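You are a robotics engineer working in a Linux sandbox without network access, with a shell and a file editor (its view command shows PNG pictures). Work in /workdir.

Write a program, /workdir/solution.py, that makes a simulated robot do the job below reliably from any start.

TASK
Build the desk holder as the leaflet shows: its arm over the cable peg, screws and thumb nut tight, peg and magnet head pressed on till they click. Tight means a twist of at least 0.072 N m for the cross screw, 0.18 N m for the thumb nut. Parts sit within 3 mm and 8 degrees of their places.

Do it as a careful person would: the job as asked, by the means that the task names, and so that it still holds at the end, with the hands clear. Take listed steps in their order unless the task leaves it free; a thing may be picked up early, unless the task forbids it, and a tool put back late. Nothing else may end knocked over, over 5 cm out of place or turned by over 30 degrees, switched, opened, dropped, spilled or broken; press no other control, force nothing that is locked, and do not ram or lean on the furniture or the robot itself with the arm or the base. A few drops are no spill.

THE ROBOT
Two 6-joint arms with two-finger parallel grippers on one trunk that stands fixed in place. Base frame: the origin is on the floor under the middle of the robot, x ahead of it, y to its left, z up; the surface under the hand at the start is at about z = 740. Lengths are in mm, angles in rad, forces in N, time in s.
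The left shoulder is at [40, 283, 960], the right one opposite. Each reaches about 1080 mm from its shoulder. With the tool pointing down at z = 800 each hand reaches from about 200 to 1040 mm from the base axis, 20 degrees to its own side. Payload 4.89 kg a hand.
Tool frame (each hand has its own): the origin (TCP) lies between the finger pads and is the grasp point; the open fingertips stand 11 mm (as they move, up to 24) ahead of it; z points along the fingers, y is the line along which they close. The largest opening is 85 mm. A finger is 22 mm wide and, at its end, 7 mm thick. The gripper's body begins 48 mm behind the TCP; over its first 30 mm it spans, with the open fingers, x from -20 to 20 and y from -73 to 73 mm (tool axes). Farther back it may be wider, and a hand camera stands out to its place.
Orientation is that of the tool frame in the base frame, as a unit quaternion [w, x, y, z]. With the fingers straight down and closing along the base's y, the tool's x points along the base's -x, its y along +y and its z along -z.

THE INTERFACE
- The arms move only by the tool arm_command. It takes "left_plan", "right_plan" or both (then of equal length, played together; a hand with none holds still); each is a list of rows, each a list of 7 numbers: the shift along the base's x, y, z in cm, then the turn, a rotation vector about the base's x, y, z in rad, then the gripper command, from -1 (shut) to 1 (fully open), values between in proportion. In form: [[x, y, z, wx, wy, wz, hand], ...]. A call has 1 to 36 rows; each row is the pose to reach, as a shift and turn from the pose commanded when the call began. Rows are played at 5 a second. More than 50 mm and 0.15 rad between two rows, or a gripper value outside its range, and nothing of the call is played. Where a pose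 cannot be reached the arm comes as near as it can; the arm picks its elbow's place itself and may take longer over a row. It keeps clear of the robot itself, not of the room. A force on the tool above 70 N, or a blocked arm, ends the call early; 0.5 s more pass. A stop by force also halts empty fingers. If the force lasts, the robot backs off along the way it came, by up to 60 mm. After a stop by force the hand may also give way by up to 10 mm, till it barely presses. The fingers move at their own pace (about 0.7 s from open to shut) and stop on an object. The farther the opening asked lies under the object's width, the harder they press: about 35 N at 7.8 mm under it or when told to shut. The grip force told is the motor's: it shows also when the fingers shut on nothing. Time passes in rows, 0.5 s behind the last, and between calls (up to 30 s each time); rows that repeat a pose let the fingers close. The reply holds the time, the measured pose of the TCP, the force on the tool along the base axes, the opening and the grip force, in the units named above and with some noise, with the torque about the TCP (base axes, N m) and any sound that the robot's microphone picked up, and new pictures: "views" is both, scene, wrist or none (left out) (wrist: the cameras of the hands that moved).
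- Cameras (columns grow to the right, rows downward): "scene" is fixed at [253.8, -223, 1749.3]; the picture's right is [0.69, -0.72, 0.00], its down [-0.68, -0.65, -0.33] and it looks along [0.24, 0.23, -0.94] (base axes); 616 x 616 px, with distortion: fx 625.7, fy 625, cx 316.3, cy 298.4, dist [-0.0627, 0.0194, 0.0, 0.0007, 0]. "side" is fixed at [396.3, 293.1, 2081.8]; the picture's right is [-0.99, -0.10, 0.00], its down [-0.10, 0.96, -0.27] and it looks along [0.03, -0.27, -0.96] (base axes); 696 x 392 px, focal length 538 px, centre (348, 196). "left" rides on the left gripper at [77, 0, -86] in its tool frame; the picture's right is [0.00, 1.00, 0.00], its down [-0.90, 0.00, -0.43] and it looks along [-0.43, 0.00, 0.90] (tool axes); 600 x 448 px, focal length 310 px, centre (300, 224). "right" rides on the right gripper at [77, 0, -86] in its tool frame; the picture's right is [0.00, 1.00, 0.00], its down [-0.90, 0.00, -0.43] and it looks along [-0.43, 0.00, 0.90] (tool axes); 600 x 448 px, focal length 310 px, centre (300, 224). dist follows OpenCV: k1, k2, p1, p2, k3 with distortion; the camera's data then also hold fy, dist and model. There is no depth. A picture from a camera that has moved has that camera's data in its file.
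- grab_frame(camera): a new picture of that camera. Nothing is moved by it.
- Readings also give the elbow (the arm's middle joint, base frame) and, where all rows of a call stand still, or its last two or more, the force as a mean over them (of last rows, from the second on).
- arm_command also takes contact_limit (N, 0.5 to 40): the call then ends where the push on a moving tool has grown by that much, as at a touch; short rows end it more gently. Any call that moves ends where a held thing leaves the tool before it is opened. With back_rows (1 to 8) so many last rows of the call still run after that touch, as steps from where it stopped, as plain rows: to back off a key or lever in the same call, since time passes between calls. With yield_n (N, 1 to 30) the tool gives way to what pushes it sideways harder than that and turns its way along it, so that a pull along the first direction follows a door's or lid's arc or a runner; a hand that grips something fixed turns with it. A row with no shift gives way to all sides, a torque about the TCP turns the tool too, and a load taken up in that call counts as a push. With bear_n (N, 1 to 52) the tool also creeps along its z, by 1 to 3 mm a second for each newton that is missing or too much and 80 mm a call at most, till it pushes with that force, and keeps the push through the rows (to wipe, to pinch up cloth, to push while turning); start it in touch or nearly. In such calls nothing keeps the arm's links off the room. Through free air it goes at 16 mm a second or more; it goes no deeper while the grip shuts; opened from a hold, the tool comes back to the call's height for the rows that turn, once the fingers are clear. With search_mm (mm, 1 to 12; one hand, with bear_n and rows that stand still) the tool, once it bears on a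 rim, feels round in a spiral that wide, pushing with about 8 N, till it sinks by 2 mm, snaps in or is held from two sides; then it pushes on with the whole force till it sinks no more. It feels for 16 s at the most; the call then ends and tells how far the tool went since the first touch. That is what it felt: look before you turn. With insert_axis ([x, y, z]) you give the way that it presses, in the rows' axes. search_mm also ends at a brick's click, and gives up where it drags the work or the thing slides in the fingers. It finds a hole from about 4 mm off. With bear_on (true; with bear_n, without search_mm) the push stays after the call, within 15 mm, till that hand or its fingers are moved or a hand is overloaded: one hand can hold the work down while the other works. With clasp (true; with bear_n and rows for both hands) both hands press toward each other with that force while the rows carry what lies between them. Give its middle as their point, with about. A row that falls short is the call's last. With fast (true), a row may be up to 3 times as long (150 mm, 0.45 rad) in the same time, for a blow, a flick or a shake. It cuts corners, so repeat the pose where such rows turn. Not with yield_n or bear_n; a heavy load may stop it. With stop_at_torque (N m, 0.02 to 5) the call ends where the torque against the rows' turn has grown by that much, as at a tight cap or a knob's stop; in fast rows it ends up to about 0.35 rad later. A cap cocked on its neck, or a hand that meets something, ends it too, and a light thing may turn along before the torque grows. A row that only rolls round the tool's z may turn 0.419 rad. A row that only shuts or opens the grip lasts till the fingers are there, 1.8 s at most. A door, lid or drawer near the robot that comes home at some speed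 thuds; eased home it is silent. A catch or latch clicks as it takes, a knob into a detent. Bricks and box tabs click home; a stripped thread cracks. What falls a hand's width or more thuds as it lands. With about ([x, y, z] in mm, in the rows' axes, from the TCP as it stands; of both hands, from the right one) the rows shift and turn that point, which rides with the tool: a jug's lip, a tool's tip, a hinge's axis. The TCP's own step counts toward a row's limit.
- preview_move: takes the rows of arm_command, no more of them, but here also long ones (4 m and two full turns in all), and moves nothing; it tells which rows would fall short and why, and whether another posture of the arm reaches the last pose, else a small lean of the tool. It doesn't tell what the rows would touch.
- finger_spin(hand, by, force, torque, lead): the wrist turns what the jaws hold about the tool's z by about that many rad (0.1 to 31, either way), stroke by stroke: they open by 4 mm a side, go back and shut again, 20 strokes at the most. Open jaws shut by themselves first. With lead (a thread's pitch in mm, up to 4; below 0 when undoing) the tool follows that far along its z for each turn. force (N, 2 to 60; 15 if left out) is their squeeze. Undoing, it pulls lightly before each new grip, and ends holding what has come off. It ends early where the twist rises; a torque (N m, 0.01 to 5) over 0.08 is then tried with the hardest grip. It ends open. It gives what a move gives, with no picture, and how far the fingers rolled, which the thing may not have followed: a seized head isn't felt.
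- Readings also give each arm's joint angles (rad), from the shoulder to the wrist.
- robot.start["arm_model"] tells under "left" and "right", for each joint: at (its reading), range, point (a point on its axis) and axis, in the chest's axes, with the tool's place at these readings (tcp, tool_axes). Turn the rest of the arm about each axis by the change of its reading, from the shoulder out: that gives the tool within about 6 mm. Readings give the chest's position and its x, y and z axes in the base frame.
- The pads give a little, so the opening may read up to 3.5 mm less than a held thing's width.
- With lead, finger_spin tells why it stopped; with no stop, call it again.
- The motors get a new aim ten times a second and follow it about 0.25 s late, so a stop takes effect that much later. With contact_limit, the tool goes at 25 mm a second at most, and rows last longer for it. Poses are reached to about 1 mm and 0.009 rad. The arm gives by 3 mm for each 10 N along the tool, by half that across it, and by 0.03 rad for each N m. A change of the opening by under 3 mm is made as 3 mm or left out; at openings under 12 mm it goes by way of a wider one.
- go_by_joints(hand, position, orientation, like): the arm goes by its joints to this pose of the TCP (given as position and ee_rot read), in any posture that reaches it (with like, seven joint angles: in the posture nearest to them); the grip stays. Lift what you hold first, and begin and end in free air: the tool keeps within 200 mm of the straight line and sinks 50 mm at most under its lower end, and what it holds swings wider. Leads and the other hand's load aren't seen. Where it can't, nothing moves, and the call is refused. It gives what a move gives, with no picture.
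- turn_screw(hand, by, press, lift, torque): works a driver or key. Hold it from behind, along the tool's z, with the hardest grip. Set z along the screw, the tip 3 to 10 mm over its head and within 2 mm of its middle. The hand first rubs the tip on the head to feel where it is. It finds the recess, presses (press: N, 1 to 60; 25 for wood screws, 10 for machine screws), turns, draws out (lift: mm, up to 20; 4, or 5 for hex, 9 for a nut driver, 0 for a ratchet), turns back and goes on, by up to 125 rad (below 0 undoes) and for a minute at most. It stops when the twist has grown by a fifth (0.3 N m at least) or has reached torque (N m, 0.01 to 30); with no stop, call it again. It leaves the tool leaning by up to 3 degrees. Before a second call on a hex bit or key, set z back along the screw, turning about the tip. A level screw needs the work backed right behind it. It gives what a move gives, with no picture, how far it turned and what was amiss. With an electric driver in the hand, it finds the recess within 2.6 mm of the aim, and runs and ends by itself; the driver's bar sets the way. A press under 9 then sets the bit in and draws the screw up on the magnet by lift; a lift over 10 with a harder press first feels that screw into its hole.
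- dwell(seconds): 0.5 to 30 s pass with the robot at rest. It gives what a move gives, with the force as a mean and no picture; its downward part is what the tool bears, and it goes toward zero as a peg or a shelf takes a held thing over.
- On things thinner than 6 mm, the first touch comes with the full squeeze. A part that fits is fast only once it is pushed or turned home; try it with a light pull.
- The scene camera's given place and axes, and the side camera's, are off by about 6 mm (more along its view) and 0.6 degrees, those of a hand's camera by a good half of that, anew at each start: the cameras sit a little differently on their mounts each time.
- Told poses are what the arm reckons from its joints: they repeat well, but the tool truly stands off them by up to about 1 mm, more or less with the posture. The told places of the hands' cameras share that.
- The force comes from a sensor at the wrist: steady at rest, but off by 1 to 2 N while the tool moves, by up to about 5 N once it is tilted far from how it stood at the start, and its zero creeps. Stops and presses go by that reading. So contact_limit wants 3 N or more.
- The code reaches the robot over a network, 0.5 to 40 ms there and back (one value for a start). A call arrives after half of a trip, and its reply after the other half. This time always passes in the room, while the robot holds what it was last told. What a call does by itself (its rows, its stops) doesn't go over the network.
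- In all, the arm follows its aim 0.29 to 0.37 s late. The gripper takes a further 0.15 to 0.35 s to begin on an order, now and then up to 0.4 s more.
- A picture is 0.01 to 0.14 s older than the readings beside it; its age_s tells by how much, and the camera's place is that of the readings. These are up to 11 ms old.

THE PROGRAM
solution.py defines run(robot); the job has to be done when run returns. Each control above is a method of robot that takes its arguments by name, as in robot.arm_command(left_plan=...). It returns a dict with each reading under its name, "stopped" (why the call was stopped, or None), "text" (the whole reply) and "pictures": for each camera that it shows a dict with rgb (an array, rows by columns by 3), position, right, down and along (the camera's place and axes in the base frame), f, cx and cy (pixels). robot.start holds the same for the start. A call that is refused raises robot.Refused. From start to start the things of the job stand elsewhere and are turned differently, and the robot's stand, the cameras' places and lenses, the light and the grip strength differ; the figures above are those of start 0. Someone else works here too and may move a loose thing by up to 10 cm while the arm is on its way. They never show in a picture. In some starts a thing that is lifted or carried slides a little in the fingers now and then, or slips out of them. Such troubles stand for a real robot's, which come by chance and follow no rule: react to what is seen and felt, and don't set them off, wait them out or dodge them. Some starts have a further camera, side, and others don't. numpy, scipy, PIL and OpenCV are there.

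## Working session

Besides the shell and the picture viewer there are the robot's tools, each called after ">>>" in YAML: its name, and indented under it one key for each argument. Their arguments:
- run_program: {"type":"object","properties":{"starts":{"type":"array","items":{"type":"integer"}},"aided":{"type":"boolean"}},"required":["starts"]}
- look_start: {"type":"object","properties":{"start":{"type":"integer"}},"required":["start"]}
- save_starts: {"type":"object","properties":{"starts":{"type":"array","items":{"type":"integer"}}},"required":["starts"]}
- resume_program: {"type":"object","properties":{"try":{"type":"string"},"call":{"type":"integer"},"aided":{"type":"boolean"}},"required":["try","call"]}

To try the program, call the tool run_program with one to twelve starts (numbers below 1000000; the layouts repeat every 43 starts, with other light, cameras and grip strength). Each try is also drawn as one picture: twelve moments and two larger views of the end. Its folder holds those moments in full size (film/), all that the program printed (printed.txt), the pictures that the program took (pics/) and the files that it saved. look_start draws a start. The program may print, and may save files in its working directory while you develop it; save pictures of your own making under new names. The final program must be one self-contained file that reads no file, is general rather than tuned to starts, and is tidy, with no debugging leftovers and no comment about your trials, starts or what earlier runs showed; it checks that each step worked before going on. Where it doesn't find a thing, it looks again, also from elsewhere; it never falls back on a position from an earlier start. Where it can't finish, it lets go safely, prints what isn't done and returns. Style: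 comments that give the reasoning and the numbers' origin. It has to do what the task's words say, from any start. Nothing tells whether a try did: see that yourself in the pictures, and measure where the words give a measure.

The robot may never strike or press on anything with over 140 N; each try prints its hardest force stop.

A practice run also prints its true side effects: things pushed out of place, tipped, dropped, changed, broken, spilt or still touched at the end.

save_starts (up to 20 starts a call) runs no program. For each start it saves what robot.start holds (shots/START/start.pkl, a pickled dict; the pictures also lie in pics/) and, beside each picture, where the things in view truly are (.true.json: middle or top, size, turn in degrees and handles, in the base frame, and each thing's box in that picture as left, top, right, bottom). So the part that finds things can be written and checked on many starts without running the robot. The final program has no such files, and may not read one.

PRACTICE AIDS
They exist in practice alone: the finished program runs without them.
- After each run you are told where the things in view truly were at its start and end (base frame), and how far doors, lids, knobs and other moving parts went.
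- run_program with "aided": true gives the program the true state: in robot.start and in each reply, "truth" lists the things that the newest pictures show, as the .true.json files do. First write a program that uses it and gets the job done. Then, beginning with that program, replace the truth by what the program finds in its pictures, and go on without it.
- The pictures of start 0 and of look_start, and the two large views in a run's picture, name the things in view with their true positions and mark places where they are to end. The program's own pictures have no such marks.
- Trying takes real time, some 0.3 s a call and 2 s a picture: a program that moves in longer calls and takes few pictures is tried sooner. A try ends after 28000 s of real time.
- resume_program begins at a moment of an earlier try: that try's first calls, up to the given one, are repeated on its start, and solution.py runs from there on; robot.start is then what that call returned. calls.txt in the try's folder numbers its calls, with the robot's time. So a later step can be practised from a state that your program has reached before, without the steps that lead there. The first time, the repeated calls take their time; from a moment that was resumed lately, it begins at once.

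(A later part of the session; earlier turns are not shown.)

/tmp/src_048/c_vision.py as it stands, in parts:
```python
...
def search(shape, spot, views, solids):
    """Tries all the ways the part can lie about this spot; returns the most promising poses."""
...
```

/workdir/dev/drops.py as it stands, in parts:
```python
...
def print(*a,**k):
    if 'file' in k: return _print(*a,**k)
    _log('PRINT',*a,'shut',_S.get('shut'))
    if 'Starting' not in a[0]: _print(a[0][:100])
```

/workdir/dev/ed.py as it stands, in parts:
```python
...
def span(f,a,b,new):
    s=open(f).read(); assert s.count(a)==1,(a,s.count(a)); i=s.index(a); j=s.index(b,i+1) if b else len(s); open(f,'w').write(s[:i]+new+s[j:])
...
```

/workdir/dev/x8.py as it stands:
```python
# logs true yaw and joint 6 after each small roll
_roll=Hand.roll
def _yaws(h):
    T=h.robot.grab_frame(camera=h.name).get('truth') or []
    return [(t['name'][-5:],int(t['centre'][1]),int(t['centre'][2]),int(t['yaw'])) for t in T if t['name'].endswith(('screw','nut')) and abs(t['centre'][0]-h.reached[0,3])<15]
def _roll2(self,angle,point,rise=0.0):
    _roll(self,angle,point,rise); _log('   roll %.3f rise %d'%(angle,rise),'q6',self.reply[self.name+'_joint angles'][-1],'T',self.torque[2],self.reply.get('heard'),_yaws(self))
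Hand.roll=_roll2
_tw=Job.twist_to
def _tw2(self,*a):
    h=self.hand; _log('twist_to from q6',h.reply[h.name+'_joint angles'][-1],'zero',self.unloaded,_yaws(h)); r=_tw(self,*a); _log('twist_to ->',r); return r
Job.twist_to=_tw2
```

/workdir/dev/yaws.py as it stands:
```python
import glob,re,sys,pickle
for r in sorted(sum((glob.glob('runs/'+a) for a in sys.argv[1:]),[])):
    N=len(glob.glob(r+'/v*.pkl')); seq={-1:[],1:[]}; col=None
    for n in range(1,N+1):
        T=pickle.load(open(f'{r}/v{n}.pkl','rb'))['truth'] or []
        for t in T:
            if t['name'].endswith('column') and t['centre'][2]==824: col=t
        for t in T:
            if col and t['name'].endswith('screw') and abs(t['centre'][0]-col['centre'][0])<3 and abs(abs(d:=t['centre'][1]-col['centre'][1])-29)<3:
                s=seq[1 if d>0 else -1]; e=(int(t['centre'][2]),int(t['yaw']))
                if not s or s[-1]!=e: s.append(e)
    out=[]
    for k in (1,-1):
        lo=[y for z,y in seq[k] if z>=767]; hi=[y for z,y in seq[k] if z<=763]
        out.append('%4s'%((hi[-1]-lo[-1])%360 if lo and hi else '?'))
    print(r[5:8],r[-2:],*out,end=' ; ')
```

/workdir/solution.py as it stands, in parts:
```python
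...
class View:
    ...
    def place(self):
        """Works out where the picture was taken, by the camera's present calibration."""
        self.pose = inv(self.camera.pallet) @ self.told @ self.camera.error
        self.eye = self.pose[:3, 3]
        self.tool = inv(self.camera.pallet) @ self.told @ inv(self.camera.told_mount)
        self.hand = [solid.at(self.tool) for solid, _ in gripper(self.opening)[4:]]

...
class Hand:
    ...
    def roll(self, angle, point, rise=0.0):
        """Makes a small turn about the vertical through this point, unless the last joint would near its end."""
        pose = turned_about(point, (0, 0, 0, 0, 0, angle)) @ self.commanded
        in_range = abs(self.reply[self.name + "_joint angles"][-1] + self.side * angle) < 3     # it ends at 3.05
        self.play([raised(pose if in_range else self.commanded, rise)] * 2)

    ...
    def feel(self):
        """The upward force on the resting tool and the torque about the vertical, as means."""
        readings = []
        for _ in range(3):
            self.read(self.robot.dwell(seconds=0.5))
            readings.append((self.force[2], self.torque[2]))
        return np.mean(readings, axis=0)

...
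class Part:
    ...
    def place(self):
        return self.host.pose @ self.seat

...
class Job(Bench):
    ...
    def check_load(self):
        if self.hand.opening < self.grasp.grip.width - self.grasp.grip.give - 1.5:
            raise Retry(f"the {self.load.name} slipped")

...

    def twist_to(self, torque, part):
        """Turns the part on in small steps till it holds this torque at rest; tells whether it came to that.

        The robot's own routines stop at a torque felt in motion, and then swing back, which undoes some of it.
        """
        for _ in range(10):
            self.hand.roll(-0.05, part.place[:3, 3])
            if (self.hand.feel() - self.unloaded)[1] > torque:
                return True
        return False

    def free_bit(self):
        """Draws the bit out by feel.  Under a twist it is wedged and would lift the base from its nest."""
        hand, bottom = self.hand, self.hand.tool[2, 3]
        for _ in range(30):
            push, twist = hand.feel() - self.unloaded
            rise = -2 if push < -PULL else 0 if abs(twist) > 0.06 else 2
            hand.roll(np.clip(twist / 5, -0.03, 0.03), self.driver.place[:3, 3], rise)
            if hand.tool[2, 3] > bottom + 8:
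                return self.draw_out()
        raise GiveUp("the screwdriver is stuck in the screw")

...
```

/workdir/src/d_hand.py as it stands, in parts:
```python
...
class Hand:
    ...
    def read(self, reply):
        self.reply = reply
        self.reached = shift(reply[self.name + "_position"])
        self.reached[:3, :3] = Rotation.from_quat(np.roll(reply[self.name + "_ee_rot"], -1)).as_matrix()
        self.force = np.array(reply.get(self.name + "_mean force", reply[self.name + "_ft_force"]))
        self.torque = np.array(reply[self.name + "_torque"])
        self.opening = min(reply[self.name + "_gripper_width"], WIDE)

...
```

```bash
cd /workdir; cat > dev/tw.py <<'EOF'
import glob,re,sys
for r in sorted(sum((glob.glob('runs/'+a) for a in sys.argv[1:]),[])):
    L=open(r+'/log.txt').read().split('\n'); print(r)
    for i,l in enumerate(L):
        if 'twist_to from' in l:
            z=float(re.search(r'zero \[(.*?)\]',l)[1].split()[1])
            Y=lambda x:'/'.join(re.findall(r', (-?\d+)\)',x))
            out=['  '+('nut' if 'nut' in l else 'scr'),'q6',re.search(r'q6 (\S+)',l)[1],Y(l),'|']
            for k in range(i+1,len(L)):
                x=L[k]
                if 'twist_to ->' in x: out.append(x.split()[-1]+' |')
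                elif ' roll ' in x: out.append('r%s%s:%s'%(round(1000*float(x.split()[2])),{'0':'','2':'^','-2':'v'}[x.split()[4]],Y(x)))
                elif ' feel ' in x: out.append('(%d)'%round(100*(float(re.search(r'-> \[(.*?)\]',x)[1].split()[1])-z)))
                else: break
            print(*out)
EOF
python3 dev/tw.py '052*'; python3 dev/yaws.py '052*'
```

```text
runs/052_start45
  scr q6 -1.902 -104/55 | r-50:-104/55 (3) r-50:-104/55 (3) r-50:-104/54 (18) r-50:-104/51 (22) True | (18) r30:-104/51 (0) r0^:-104/51 (1) r3^:-104/51 (1) r3^:-104/51 (2) r3^:-104/51 (1) r3^:-104/51 (1) r3^:-104/51 (1) r3^:-104/51
  scr q6 -0.97 -3 | r-50:-3 (2) r-50:-3 (2) r-50:-5 (26) True | (23) r30:-5 (0) r0^:-5 (1) r3^:-5 (1) r2^:-5 (0) r0^:-5 (-1) r-2^:-5 (-2) r-4^:-5
  nut q6 0.253 95 | r-50:95 (16) r-50:92 (17) r-50:89 (19) r-50:87 (19) r-50:84 (22) r-50:82 (25) r-50:79 (23) r-50:76 (27) r-50:74 (29) r-50:71 (26) False |
  nut q6 -0.279 66 | r-50:66 (33) True |
runs/052_start51
  scr q6 -1.3 -159/-178 | r-50:-159/-178 (4) r-50:-159/-178 (5) r-50:-159/180 (19) True | (18) r30:-159/180 (3) r6^:-159/180 (3) r7^:-159/180 (3) r7^:-159/180 (3) r7^:-159/180 (2) r5^:-159/180 (2) r5^:-159/180 (2) r5^:-159/180
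  scr q6 1.129 -47/-180 | r-50:-47/-180 (2) r-50:-47/-180 (2) r-50:-47/-180 (18) r-50:-50/-180 (24) True | (21) r30:-50/180 (2) r4^:-50/180 (4) r7^:-50/-180 (3) r5^:-50/-180 (2) r3^:-50/-180 (1) r1^:-50/-180 (1) r1^:-50/-180 (-1) r-3^:-50/-180
  nut q6 0.145 -49/-180/6 | r-50:-50/180/5 (18) r-50:-50/180/2 (14) r-50:-50/180/-1 (24) r-50:-50/180/-3 (23) r-50:-50/180/-6 (22) r-50:-50/180/-8 (31) True |
runs/052_start62
  scr q6 1.237 -93/-32 | r-50:-93/-32 (3) r-50:-93/-32 (1) r-50:-93/-34 (15) r-50:-93/-37 (13) r-50:-93/-40 (14) r-50:-93/-43 (17) r-50:-93/-46 (18) r-50:-93/-48 (20) True | (14) r27:-93/-49 (0) r-1^:-93/-49 (-1) r-2^:-93/-49 (0) r-1^:-93/-49 (0) r-1^:-93/-49 (0) r-1^:-93/-49 (0) r-1^:-93/-49 (-1) r-3^:-93/-49 (1)
  scr q6 -0.915 19/-49 | r-50:19/-49 (3) r-50:19/-49 (3) r-50:18/-49 (17) r-50:16/-49 (21) True | (18) r30:15/-49 (1) r1^:15/-49 (1) r3^:15/-49 (2) r5^:15/-49 (1) r1^:15/-49 (1) r1^:15/-49 (1) r1^:15/-49 (2) r4^:15/-49 (0)
  nut q6 -0.124 16/-48/81 | r-50:15/-49/80 (19) r-50:15/-49/78 (16) r-50:15/-49/75 (19) r-50:15/-49/73 (21) r-50:15/-49/70 (25) r-50:15/-49/67 (27) r-50:15/-49/65 (29) r-50:15/-49/63 (30) r-50:15/-49/60 (26) r-50:15/-49/58 (30) False |
  nut q6 -0.658 15/-49/51 | r-50:15/-49/51 (26) r-50:15/-49/50 (35) True |
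runs/052_start81
  scr q6 1.543 147/40 | r-50:147/40 (2) r-50:147/40 (1) r-50:147/40 (17) r-50:147/37 (18) r-50:147/34 (21) True | (17) r30:147/34 (0) r0^:147/34 (0) r0^:147/34 (1) r1^:147/34 (1) r1^:147/34 (0) r0^:147/34 (0) r-1^:147/34 (0) r0^:147/34
  scr q6 -0.805 -100 | r-50:-100 (1) r-50:-100 (1) r-50:-100 (15) r-50:-103 (16) r-50:-106/34 (19) True | (17) r30:-106/34 (0) r0^:-106/34 (0) r0^:-106/34 (-1) r-1^:-106/34 (0) r-1^:-106/34 (-1) r-1^:-106/34 (-1) r-2^:-106/34 (-1) r-2^:-106/34
  nut q6 0.19 -105/131 | r-50:-105/130 (18) r-50:-106/127 (20) r-50:-106/125 (19) r-50:-106/122 (21) r-50:-106/120 (23) r-50:-106/117 (23) r-50:-106/115 (27) r-50:-106/112 (29) r-50:-106/110 (31) True |
052 45  111   99 ; 052 51  114  109 ; 052 62  100  109 ; 052 81  108  107 ; 
```

```bash
cd /workdir; for d in runs/039_* runs/042_* runs/05[0-2]_*; do echo -n "${d#runs/}: "; awk '/=====/{s=$4" "$5" "$6} /heard/{match($0,/heard[^]]*/); print substr(s,length(s)-4) ":" substr($0,RSTART+7,14)}' $d/log.txt | tr -d "'\"" | tr '\n' '|'; echo; done | cut -c1-200; grep -h heard runs/052_start51/log.txt | cut -c1-300
```

```text
039_start71: cable:snap]|agnet:snap, stoppe|
039_start72: cable:snap, stoppe|agnet:snap, stoppe|
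039_start73: cable:snap]|screw:thud, stoppe| #299:thud, stoppe|agnet:snap, stoppe|
039_start74: cable:snap, stoppe|agnet:snap, stoppe|
039_start75: cable:snap, stoppe|agnet:snap, stoppe|
039_start76: cable:snap]|agnet:snap, stoppe|
039_start77: cable:snap]|agnet:snap, stoppe|
039_start78: cable:snap]|agnet:snap, stoppe|
039_start79: cable:snap, stoppe|agnet:snap, stoppe|
039_start80: cable:snap]|agnet:snap, stoppe|
039_start81: cable:snap, stoppe|agnet:snap, stoppe|
039_start82: cable:snap]|screw:thud, stoppe|agnet:snap, stoppe|
042_start86: cable:snap]|agnet:snap, stoppe|
042_start87: cable:snap]|agnet:snap, stoppe|
042_start88: cable:snap]| #234:thud, stoppe|agnet:snap, stoppe|
042_start89: cable:snap]|agnet:snap, stoppe|
042_start90: cable:snap, stoppe|agnet:snap, stoppe|
042_start91: cable:snap]|agnet:snap, stoppe|
042_start92: cable:snap, stoppe|agnet:snap, stoppe|
042_start93: cable:snap, stoppe|agnet:snap, stoppe|
042_start94: cable:snap]|agnet:snap, stoppe|
042_start95: cable:snap, stoppe|agnet:snap, stoppe|
042_start96: cable:snap, stoppe|screw:thud, stoppe|agnet:snap, stoppe|
042_start97: cable:snap]|agnet:snap, stoppe|
050_start18: cable:snap, stoppe|agnet:snap, stoppe|
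051_start28: cable:snap, stoppe|agnet:snap, stoppe|
052_start45: cable:snap, stoppe|agnet:snap, stoppe|
052_start51: cable:snap, stoppe|agnet:snap, stoppe|
052_start62: cable:snap, stoppe|agnet:snap, stoppe|
052_start81: cable:snap, stoppe|agnet:snap, stoppe|
  118    #87 arm_comma {'bear_n': 22, 'search_mm': 4} p [445.4, 68.7, 786.8] F [0.0, -0.1, 2.9] T 0.03 w 19.6 ['the left tool went since the first touch: [-1.3, -0.1, -4.7]', 'heard: snap', 'stopped in row 8 (left hand): it sank and bears again, or is held from two sides']
 1580    #745 arm_comma {'bear_n': 22, 'search_mm': 4} p [448.0, 70.8, 908.9] F [0.0, 0.4, 1.9] T 0.06 w 55.7 ['the left tool went since the first touch: [0.1, 0.0, -5.3]', 'heard: snap', 'stopped in row 8 (left hand): it sank and bears again, or is held from two sides']
```

```bash
cd /workdir && python3 - <<'EOF'
exec(open('/workdir/dev/ed.py').read())
span(J,'''    def twist_to(self, torque, part):''','''    def free_bit(self):''','''    def twist_to(self, torque, part):
        """Turns the part on in small steps till it holds this torque twice running; tells whether it came to that.

        The robot's own routines stop at a torque felt in motion, which is well above what the part holds at rest.
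        """
        twist = 0
        for _ in range(18):
            self.hand.roll(-0.05, part.place[:3, 3])
            self.check_load()
            before, twist = twist, (self.hand.feel() - self.unloaded)[1]
            if min(before, twist) > torque:
                print(f"The {part.name} holds {min(before, twist):.2f} N m.")
                return True
        return False

''')
EOF
./build.sh final; awk 'length>120' solution.py; cat src/a_geometry.py src/b_things.py
```

```text
2065 solution.py
"""Builds the desk holder with the two arms, guided by the hand cameras and by touch.

Lengths are in mm.  Unless said otherwise, poses (4 x 4 matrices) are in the pallet's frame: origin in the
middle of the mat, x away from the robot, y to its left, z up.  The sizes of the parts, the pallet and the
gripper are those of the task's text or were measured in hand-camera pictures.
"""
import copy
import heapq
import itertools
from contextlib import suppress
from dataclasses import dataclass, field, replace
from functools import lru_cache

import cv2
import numpy as np
from scipy.optimize import least_squares
from scipy.spatial.transform import Rotation

X, Y, Z = np.eye(3)
inv = np.linalg.inv
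norm = np.linalg.norm


class GiveUp(Exception):
    """The job cannot be finished."""


class Retry(Exception):
    """This attempt at a step failed; the step starts over with a new look."""


class NoWay(Retry):
    """The hand can't get to a pose; it hasn't moved."""


# ---------------------------------------------------------------- geometry

def shift(x, y=None, z=None):
    """The pose of a shift by a vector or by three numbers."""
    pose = np.eye(4)
    pose[:3, 3] = x if y is None else (x, y, z)
    return pose


def screw_motion(six):
    """The pose of a shift (first three numbers) and a rotation vector (last three)."""
    pose = shift(six[:3])
    pose[:3, :3] = cv2.Rodrigues(np.array(six[3:], float))[0]
    return pose


def turn(axis, degrees):
    return screw_motion(np.r_[0, 0, 0, np.radians(degrees) * np.asarray(axis)])


def turned_about(point, six):
    """Like screw_motion, with the rotation about the given point."""
    return shift(point) @ screw_motion(six) @ shift(-point)


def rotation_vector(pose):
    return Rotation.from_matrix(pose[:3, :3]).as_rotvec()


def apply(pose, points):
    return np.asarray(points, float) @ pose[:3, :3].T + pose[:3, 3]


def unit(vectors):
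    return vectors / np.maximum(norm(vectors, axis=-1, keepdims=True), 1e-9)


def degrees_between(a, b):
    return np.degrees(np.arccos(np.clip(a @ b, -1, 1)))


def swing(a, b):
    """The shortest turn that takes the direction a to b."""
    return turn(unit(np.cross(a, b)), degrees_between(a, b))


def raised(pose, height):
    return shift(0, 0, height) @ pose


def wrap(angle):
    return (angle + np.pi) % (2 * np.pi) - np.pi


def grid(xs, ys, zs):
    return np.stack(np.meshgrid(xs, ys, zs, indexing="ij"), -1).reshape(-1, 3).astype(float)


def circle(radius, z, x=0.0, y=0.0):
    """Edge samples of a level circle.  An edge sample is a point and the piece of edge that it stands for."""
    count = int(np.clip(3 * radius, 12, 48))
    angles = np.arange(count) * 2 * np.pi / count
    out = np.c_[np.cos(angles), np.sin(angles), np.zeros(count)]
    return np.c_[radius * out + (x, y, z), np.cross(Z, out) * 2 * np.pi * radius / count]


def line(a, b):
    count = int(np.clip(norm(b - a) / 2.5, 2, 14))
    step = (b - a) / count
    return np.c_[a + np.outer(np.arange(count) + 0.5, step), np.tile(step, (count, 1))]


def rectangle(half_x, half_y, z, x=0.0):
    corners = np.array([(x + half_x * a, half_y * b, z) for a, b in ((1, 1), (-1, 1), (-1, -1), (1, -1))])
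    return np.vstack([line(corners[i - 1], corners[i]) for i in range(4)])


def moved_samples(pose, samples):
    return np.c_[apply(pose, samples[:, :3]), samples[:, 3:] @ pose[:3, :3].T]


class Solid:
    """A box, or a cylinder along its own z."""

    def __init__(self, is_round, middle, half):
        self.is_round, self.pose, self.half = is_round, shift(middle), np.array(half, float)
        a, b, c = self.half
        if is_round:
            self.rims = np.vstack([circle(a, -c), circle(a, c)])
        else:
            posts = [line(corner - c * Z, corner + c * Z) for corner in grid((-a, a), (-b, b), [0])]
            self.rims = np.vstack([rectangle(a, b, -c), rectangle(a, b, c)] + posts)

    def at(self, pose):
        moved = copy.copy(self)
        moved.pose = pose @ self.pose
        return moved

    def local(self, points):
        return (points - self.pose[:3, 3]) @ self.pose[:3, :3]

    def entry(self, starts, ends, grow=0.0):
        """The share of the way from starts to ends at which each line enters the solid; inf if it misses."""
        start = self.local(np.atleast_2d(starts))
        way = self.local(ends) - start + 1e-9
        half = self.half + grow
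        low, high = (-half - start) / way, (half - start) / way
        first, last = np.minimum(low, high).max(1), np.maximum(low, high).min(1)
        if self.is_round:
            a = (way[:, :2] ** 2).sum(1)
            b = (way[:, :2] * start[:, :2]).sum(1) / a
            square = b * b - ((start[:, :2] ** 2).sum(1) - half[0] ** 2) / a
            root = np.sqrt(np.maximum(square, 0))
            first, last = np.maximum(first, -b - root), np.minimum(last, -b + root)
        return np.where((first < last) & (last > 0), first, np.inf)

    def edges(self, eye):
        """Edge samples, with a cylinder's two outlines as seen from the eye."""
        samples = [self.rims]
        radius, _, height = self.half
        x, y, _ = self.local(eye)
        if self.is_round and np.hypot(x, y) > radius:
            for side in (-1, 1):
                angle = np.arctan2(y, x) + side * np.arccos(radius / np.hypot(x, y))
                point = radius * np.array([np.cos(angle), np.sin(angle), 0])
                samples.append(line(point - height * Z, point + height * Z))
        return moved_samples(self.pose, np.vstack(samples))

    def skin(self, spacing):
        """Points all over the surface."""
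        cube = grid(*[np.linspace(-1, 1, int(2 * h / spacing) + 2) for h in self.half])
        cube = cube[np.abs(cube).max(1) == 1]
        if self.is_round:
            cube[:, :2] = unit(cube[:, :2]) * np.abs(cube[:, :2]).max(1, keepdims=True)
        return apply(self.pose, cube * self.half)


def box(xs, ys, zs):
    ends = np.array([xs, ys, zs], float)
    return Solid(False, ends.mean(1), np.abs(ends[:, 1] - ends[:, 0]) / 2)


def rod(radius, z0, z1, x=0.0, y=0.0, rims=True):
    """An upright cylinder; without rims it is a stretch of a smooth body."""
    solid = Solid(True, (x, y, (z0 + z1) / 2), (radius, radius, (z1 - z0) / 2))
    if not rims:
        solid.rims = solid.rims[:0]
    return solid


def distances(solids, points, far=30.0):
    """Each point's distance from the nearest solid, counted up to far; below zero inside one."""
    poses, halves, is_round = (np.array(column) for column in zip(*((s.pose, s.half, s.is_round) for s in solids)))

    def table(chosen, spots):
        local = poses[chosen, :3, :3].transpose(0, 2, 1) @ (spots.T - poses[chosen, :3, 3:])
        x, y, z = (np.abs(local) - halves[chosen, :, None]).transpose(1, 0, 2)
        radial = np.sqrt(local[:, 0] ** 2 + local[:, 1] ** 2) - halves[chosen, :1]
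        x, y = np.where(is_round[chosen, None], radial, x), np.where(is_round[chosen, None], -np.inf, y)
        outside = np.sqrt(sum(np.maximum(beyond, 0) ** 2 for beyond in (x, y, z)))
        return outside + np.minimum(np.maximum(np.maximum(x, y), z), 0)

    middle = points.mean(0, keepdims=True)
    near = table(slice(None), middle)[:, 0] < norm(points - middle, axis=1).max() + far
    return table(near, points).min(0, initial=far)


def hidden(solids, points, eye, grow=0.0):
    """Which points lie behind a solid as seen from the eye."""
    behind = np.zeros(len(points), bool)
    rays = unit(points - eye)
    for solid in solids:
        middle = solid.pose[:3, 3] - eye
        near = middle @ middle - (rays @ middle) ** 2 < ((solid.half + grow) ** 2).sum()
        if near.any():
            behind[near] |= solid.entry(eye, points[near], grow) < 1
    return behind


# ---------------------------------------------------------------- the parts, the bench and the gripper

class Shape:
    """A kind of part.  Its frame has the origin at its foot, on the axis along which it is put in, and z up."""

    def __init__(self, solids, marks=(), colour="light", symmetry=0, rests=(), leans=(), grips=(), showy=None,
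                 balance=None, slop=0.0):
        self.solids = solids
        self.marks = np.vstack([np.zeros((0, 6)), *marks])    # edges on its faces, such as holes
        self.colour = colour
        self.symmetry = symmetry        # it looks the same after so many degrees about z; 0: after any turn
        self.spins = [turn(Z, angle) for angle in range(0, 360, symmetry or 15)]
        self.rests = rests              # the ways it can lie on level ground, apart from a turn about the vertical
        self.leans = leans              # further ways in which it may lean on an edge
        self.grips = grips
        self.slop = slop                # how far its true outline may lie from that of the solids
        low, high = np.percentile(np.vstack([s.skin(50) for s in solids]), (0, 100), axis=0)
        self.middle, self.size = (low + high) / 2, high - low
        self.showy = self.middle if showy is None else showy    # where its colour shows most
        self.balance = self.middle if balance is None else balance
        self.skin = np.vstack([s.skin(np.clip(self.size.max() / 8, 3, 7)) for s in solids])

    def at(self, pose):
        return [solid.at(pose) for solid in self.solids]

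    def flipped(self, pose):
        """The pose with the part upside down and its main body in the same place: the two look much alike."""
        return pose @ turned_about(np.array(self.grips[0].point), (0, 0, 0, np.pi, 0, 0))

    def grounded(self, pose):
        """The pose, shifted so that the part rests on the ground with its middle over the origin."""
        return shift(*-apply(pose, self.middle)[:2], -apply(pose, self.skin)[:, 2].min()) @ pose

    def edges(self, pose, eye):
        """The edge samples that the part itself doesn't hide."""
        eye = apply(inv(pose), eye)
        samples = np.vstack([self.marks] + [solid.edges(eye) for solid in self.solids])
        samples = samples[~hidden(self.solids, samples[:, :3], eye, -0.15)]
        return apply(pose, samples[:, :3]), samples[:, 3:] @ pose[:3, :3].T


@dataclass
class Grip:
    """A place where a part can be gripped."""
    point: tuple        # between the pads, in the part's frame
    width: float
    past: float         # how far the fingertips reach past the point
    cost: float = 0.0   # 0 for the best place
    flat: bool = False  # the jaws must close along the part's y; otherwise along any diameter
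    give: float = 3.5   # the opening may read this much less than the width
    makeshift: bool = False     # good only for moving the part to where it can be gripped better

    def spin(self, degrees):
        """A turn about the part's z through the grip point."""
        return turned_about(np.array(self.point), (0, 0, 0, 0, 0, np.radians(degrees)))


def tilts(*degrees):
    return [turn(Y, angle) for angle in degrees]


def rolls(*degrees):
    return [turn(X, angle) for angle in degrees]


ASLANT = tilts(18, 36, 54, 72, 108, 126, 144, 162)

PEG = Shape([rod(4, 0, 7), rod(10, 7, 11), rod(6.3, 11, 15), rod(10, 15, 22), rod(8, 22, 24, rims=False)],
            [circle(8, 24)], "orange", rests=tilts(0, 90, 180), leans=ASLANT,
            grips=[Grip((0, 0, 15), 20, 7), Grip((0, 0, 18), 20, 1.5, 6), Grip((0, 0, 13.5), 20, 1.2, 12)])
COLUMN = Shape([box((-12, 12), (-38, 38), (0, 5)), rod(9, 5, 105), box((-5.5, 5.5), (-5.5, 5.5), (105, 114)),
                rod(3, 114, 126)],
               [circle(2.8, z, 0, y) for y in (-29, 29) for z in (0, 5)], symmetry=180,
               rests=tilts(0, 92) + rolls(106), leans=tilts(8, 25, 40, 55, 70, 84, 100) + rolls(8),
               showy=(0, 0, 10), balance=(0, 0, 45),
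               grips=[Grip((0, 0, 92), 18, 16), Grip((0, 0, 70), 18, 8, 4), Grip((0, 0, 45), 18, 8, 8)])
SCREW = Shape([rod(2.2, 0, 9.7), rod(4.45, 9.7, 13.2), rod(3.8, 13.2, 14, rims=False)],
              [circle(3.8, 14), circle(2.8, 14)], rests=tilts(0, 75, 180), leans=tilts(45, 95, 115),
              grips=[Grip((0, 0, 12), 9.2, 3), Grip((0, 0, 12), 9.2, 2, 25)])
# The driver's handle is a rounded square of 31 by 34; it is gripped on its flats.
DRIVER = Shape([rod(1.5, 0, 4)] + [rod(radius, z0, z1, rims=False) for radius, z0, z1 in
                                   ((3, 4, 104), (12.7, 104, 130), (14.3, 130, 143), (16, 143, 198), (11, 198, 204))],
               [circle(12.7, 108), circle(12.7, 127.5), circle(16, 187.5)], "orange", 180, tilts(85), tilts(78, 92),
               [Grip((0, 0, 172), 30.5, 20, 0, True), Grip((0, 0, 150), 30.5, 12, 5, True)],
               showy=(0, 0, 195), balance=(0, 0, 140), slop=1.5)
COVER = Shape([box((-43.5, 43.5), (-17.5, 17.5), (0, 14))], [circle(9.5, 14), rectangle(41.5, 15.5, 0)], "blue", 180,
              rests=rolls(0, 90, 180), leans=rolls(18, 162) + tilts(10, 90, 170), balance=(0, 0, 10),
              grips=[Grip((x, 0, 9), 35, 2.5, abs(x) / 5, True) for x in (0, -14, 14, -24, 24, -33, 33)])
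ARM = Shape([box((-12, 12), (-12, 12), (0, 10)), box((-63, -12), (-10, 10), (0, 10)), rod(5, 10, 26, -53)],
            [rectangle(6, 6, 0), rectangle(6, 6, 10)], symmetry=360, balance=(-27, 0, 6),
            rests=tilts(0, 166) + rolls(90, -90), leans=tilts(-12, 12, 153, 180) + rolls(-115, -65, -25, 25, 65, 115),
            grips=[Grip((0, 0, 5), 24, 4, 0, True), Grip((-30, 0, 5), 20, 4, 12, True),
                   Grip((-53, 0, 19), 10, 4, 70, makeshift=True), Grip((-53, 0, 23), 10, 4, 75, makeshift=True)])
WASHER = Shape([rod(11, 0, 4)], [circle(3.3, 0), circle(3.3, 4)], rests=tilts(0), leans=tilts(18, 36, 54, 72, 90),
               grips=[Grip((0, 0, 2), 22, 2.2), Grip((0, 0, 2), 22, 1.2, 8), Grip((0, 0, 3), 22, 0.9, 20)])
NUT = Shape([rod(8, 0, 4), rod(13.7, 4, 14)], [circle(3, 0), circle(3, 14)], "dark",
            rests=tilts(0, 90, 180), leans=ASLANT,
            grips=[Grip((0, 0, 9), 27, 6), Grip((0, 0, 9), 27, 3, 6), Grip((0, 0, 10), 27, 1.5, 16)])
HEAD = Shape([rod(9, 0, 9), rod(27.7, 9.3, 16.5), rod(26.5, 16.5, 17.5, rims=False)],
             [circle(5, 0), circle(4.3, 17.5), circle(15.8, 17.5)], "dark", rests=tilts(0, 90, 180), leans=ASLANT,
             grips=[Grip((0, 0, 13), 55.5, 7), Grip((0, 0, 13), 55.5, 3.5, 6), Grip((0, 0, 10), 55.5, 2, 14)])

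# The base, in its own frame, and the places of the parts on it.
BASE = Shape([box((-48, 48), (-50, 50), (8, 9))],
             [circle(4.35, 9, -28), circle(2.5, 9, 25, -29), circle(2.5, 9, 25, 29)], "dark", 360)
BASE_IN_NEST = shift(40, 0, 0)

TABLE_Z = -12.0
PALLET = box((-160, 160), (-310, 310), (TABLE_Z, 0))
FLOORS = [PALLET, box((-200, 600), (-390, 1500), (-60, TABLE_Z))]
NEST = [box((-28, 108), (-70, 70), (0, 7.2)), box((-8.5, 88.5), (-50.5, 50.5), (7, 9)),     # with the base in it
        box((50, 80), (-41, 41), (9, 12))]                                                  # and the pocket's rim
TUBES = (-20, 120, 22), (-20, 170, 22)      # the mouths of the tubes that the screws stand in
MOUTH = Shape([rod(4.5, -0.5, 0)], [circle(2.7, 0)])
RINGS = [rod(12, 0, 9, -100, -60), rod(20.5, 0, 9, 70, -230)]       # made for peg and head, but any part may be in them
HOLES = [rod(4.4, 0, 9, -100, -60), rod(9.4, 0, 9, 70, -230)]       # of the rings
RESTS = [rod(7, 0, 8, -40, -130),                                                # the washer's rest
         *(box((x - 5, x + 5), (-136.6, -122.6), (0, 8)) for x in (40, 88.3)),   # the arm's
         *(rod(4.5, 0, z, x, y) for x, y, z in TUBES),
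         rod(16, 0, 70, 19.5, 255)]                                              # the driver's holder
FIXTURES = NEST + RINGS + RESTS
# The rack of boxes and the shelf, drawn large enough for any place of the pallet.
ROOM = [box((60, 340), (365, 570), (TABLE_Z, 125)), box((265, 600), (-340, 1500), (730, 1100))]

# The white labels on the mat: x and y of the middle and the width along y.
LABELS = np.array([(-124.8, -59.1, 55.5), (-66.2, -217.1, 55.5), (-63.3, -128.05, 39), (19.65, -128.25, 22.7),
                   (24.55, -226.85, 67), (-128.65, 158.15, 60.5), (-43.8, 143.45, 38.8), (41.05, 148.2, 38.8)])
LABEL_HEIGHT, LABEL_Z = 10.5, 0.3
PRINT = [box((x - 5.3, x + 5.3), (y - w / 2, y + w / 2), (-1, 0)) for x, y, w in LABELS]
PRINT += [box((130, 148.7), (140.5, 255.7), (-1, 0)), box((-2.5, 2.5), (-43, -17), (8, 9))]     # title; on the base
RIM = ([box((side * 158, side * 160), (-310, 310), (TABLE_Z, 0)) for side in (-1, 1)]      # the pallet's pale edge
       + [box((-160, 160), (side * 308, side * 310), (TABLE_Z, 0)) for side in (-1, 1)])

# The leaflet, from the middle of its lower edge: a card that leans back.
LEAFLET = box((0, 15), (-215, 215), (0, 300)).at(turn(Y, 27))

CAMERA = np.array([77, 0, -86])     # in the tool frame


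def finger_reach(opening):
    """How far the fingertips stand ahead of the TCP: they swing on links of 57 mm."""
    return np.sqrt(57.15 ** 2 - (opening / 2 - 5.2) ** 2) - 32.3


def gripper(opening):
    """The gripper in the tool frame: its solids, each with the gap that it should keep from other things."""
    half, tip = opening / 2, finger_reach(opening)
    pieces = [(box((-20, 20), (-60 - 0.3 * half, 60 + 0.3 * half), (-103, -48)), 3), (rod(39, -320, -103), 6),
              (box((30, 101), (-17, 17), (-128, -82)), 6), (box((-57, -30), (-20, 20), (-120, -82)), 6)]
    for side in (-1, 1):
        pieces.append((box((-11, 11), (side * half, side * (half + 7.5)), (tip - 38, tip)), 0.7))
        pieces.append((box((-9, 9), (side * (half + 7), side * (half + 14)), (tip - 38, tip - 5.5)), 0.7))
        pieces.append((box((-19, 19), (side * (half - 2), side * (half + 32)), (-48, tip - 37)), 2))
    return pieces


@lru_cache
def gripper_skin(opening):
    """Points all over the gripper, and the gap that each should keep."""
    skins = [(solid.skin(3 + 1.6 * gap), gap) for solid, gap in gripper(opening)]
    return np.vstack([skin for skin, _ in skins]), np.concatenate([np.full(len(skin), gap) for skin, gap in skins])
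```

```bash
cd /workdir && cp solution.py dev/clean_053.py; ls runs | grep -E "start(119|12[0-9]|130)$"
```

```text
(no output)
```

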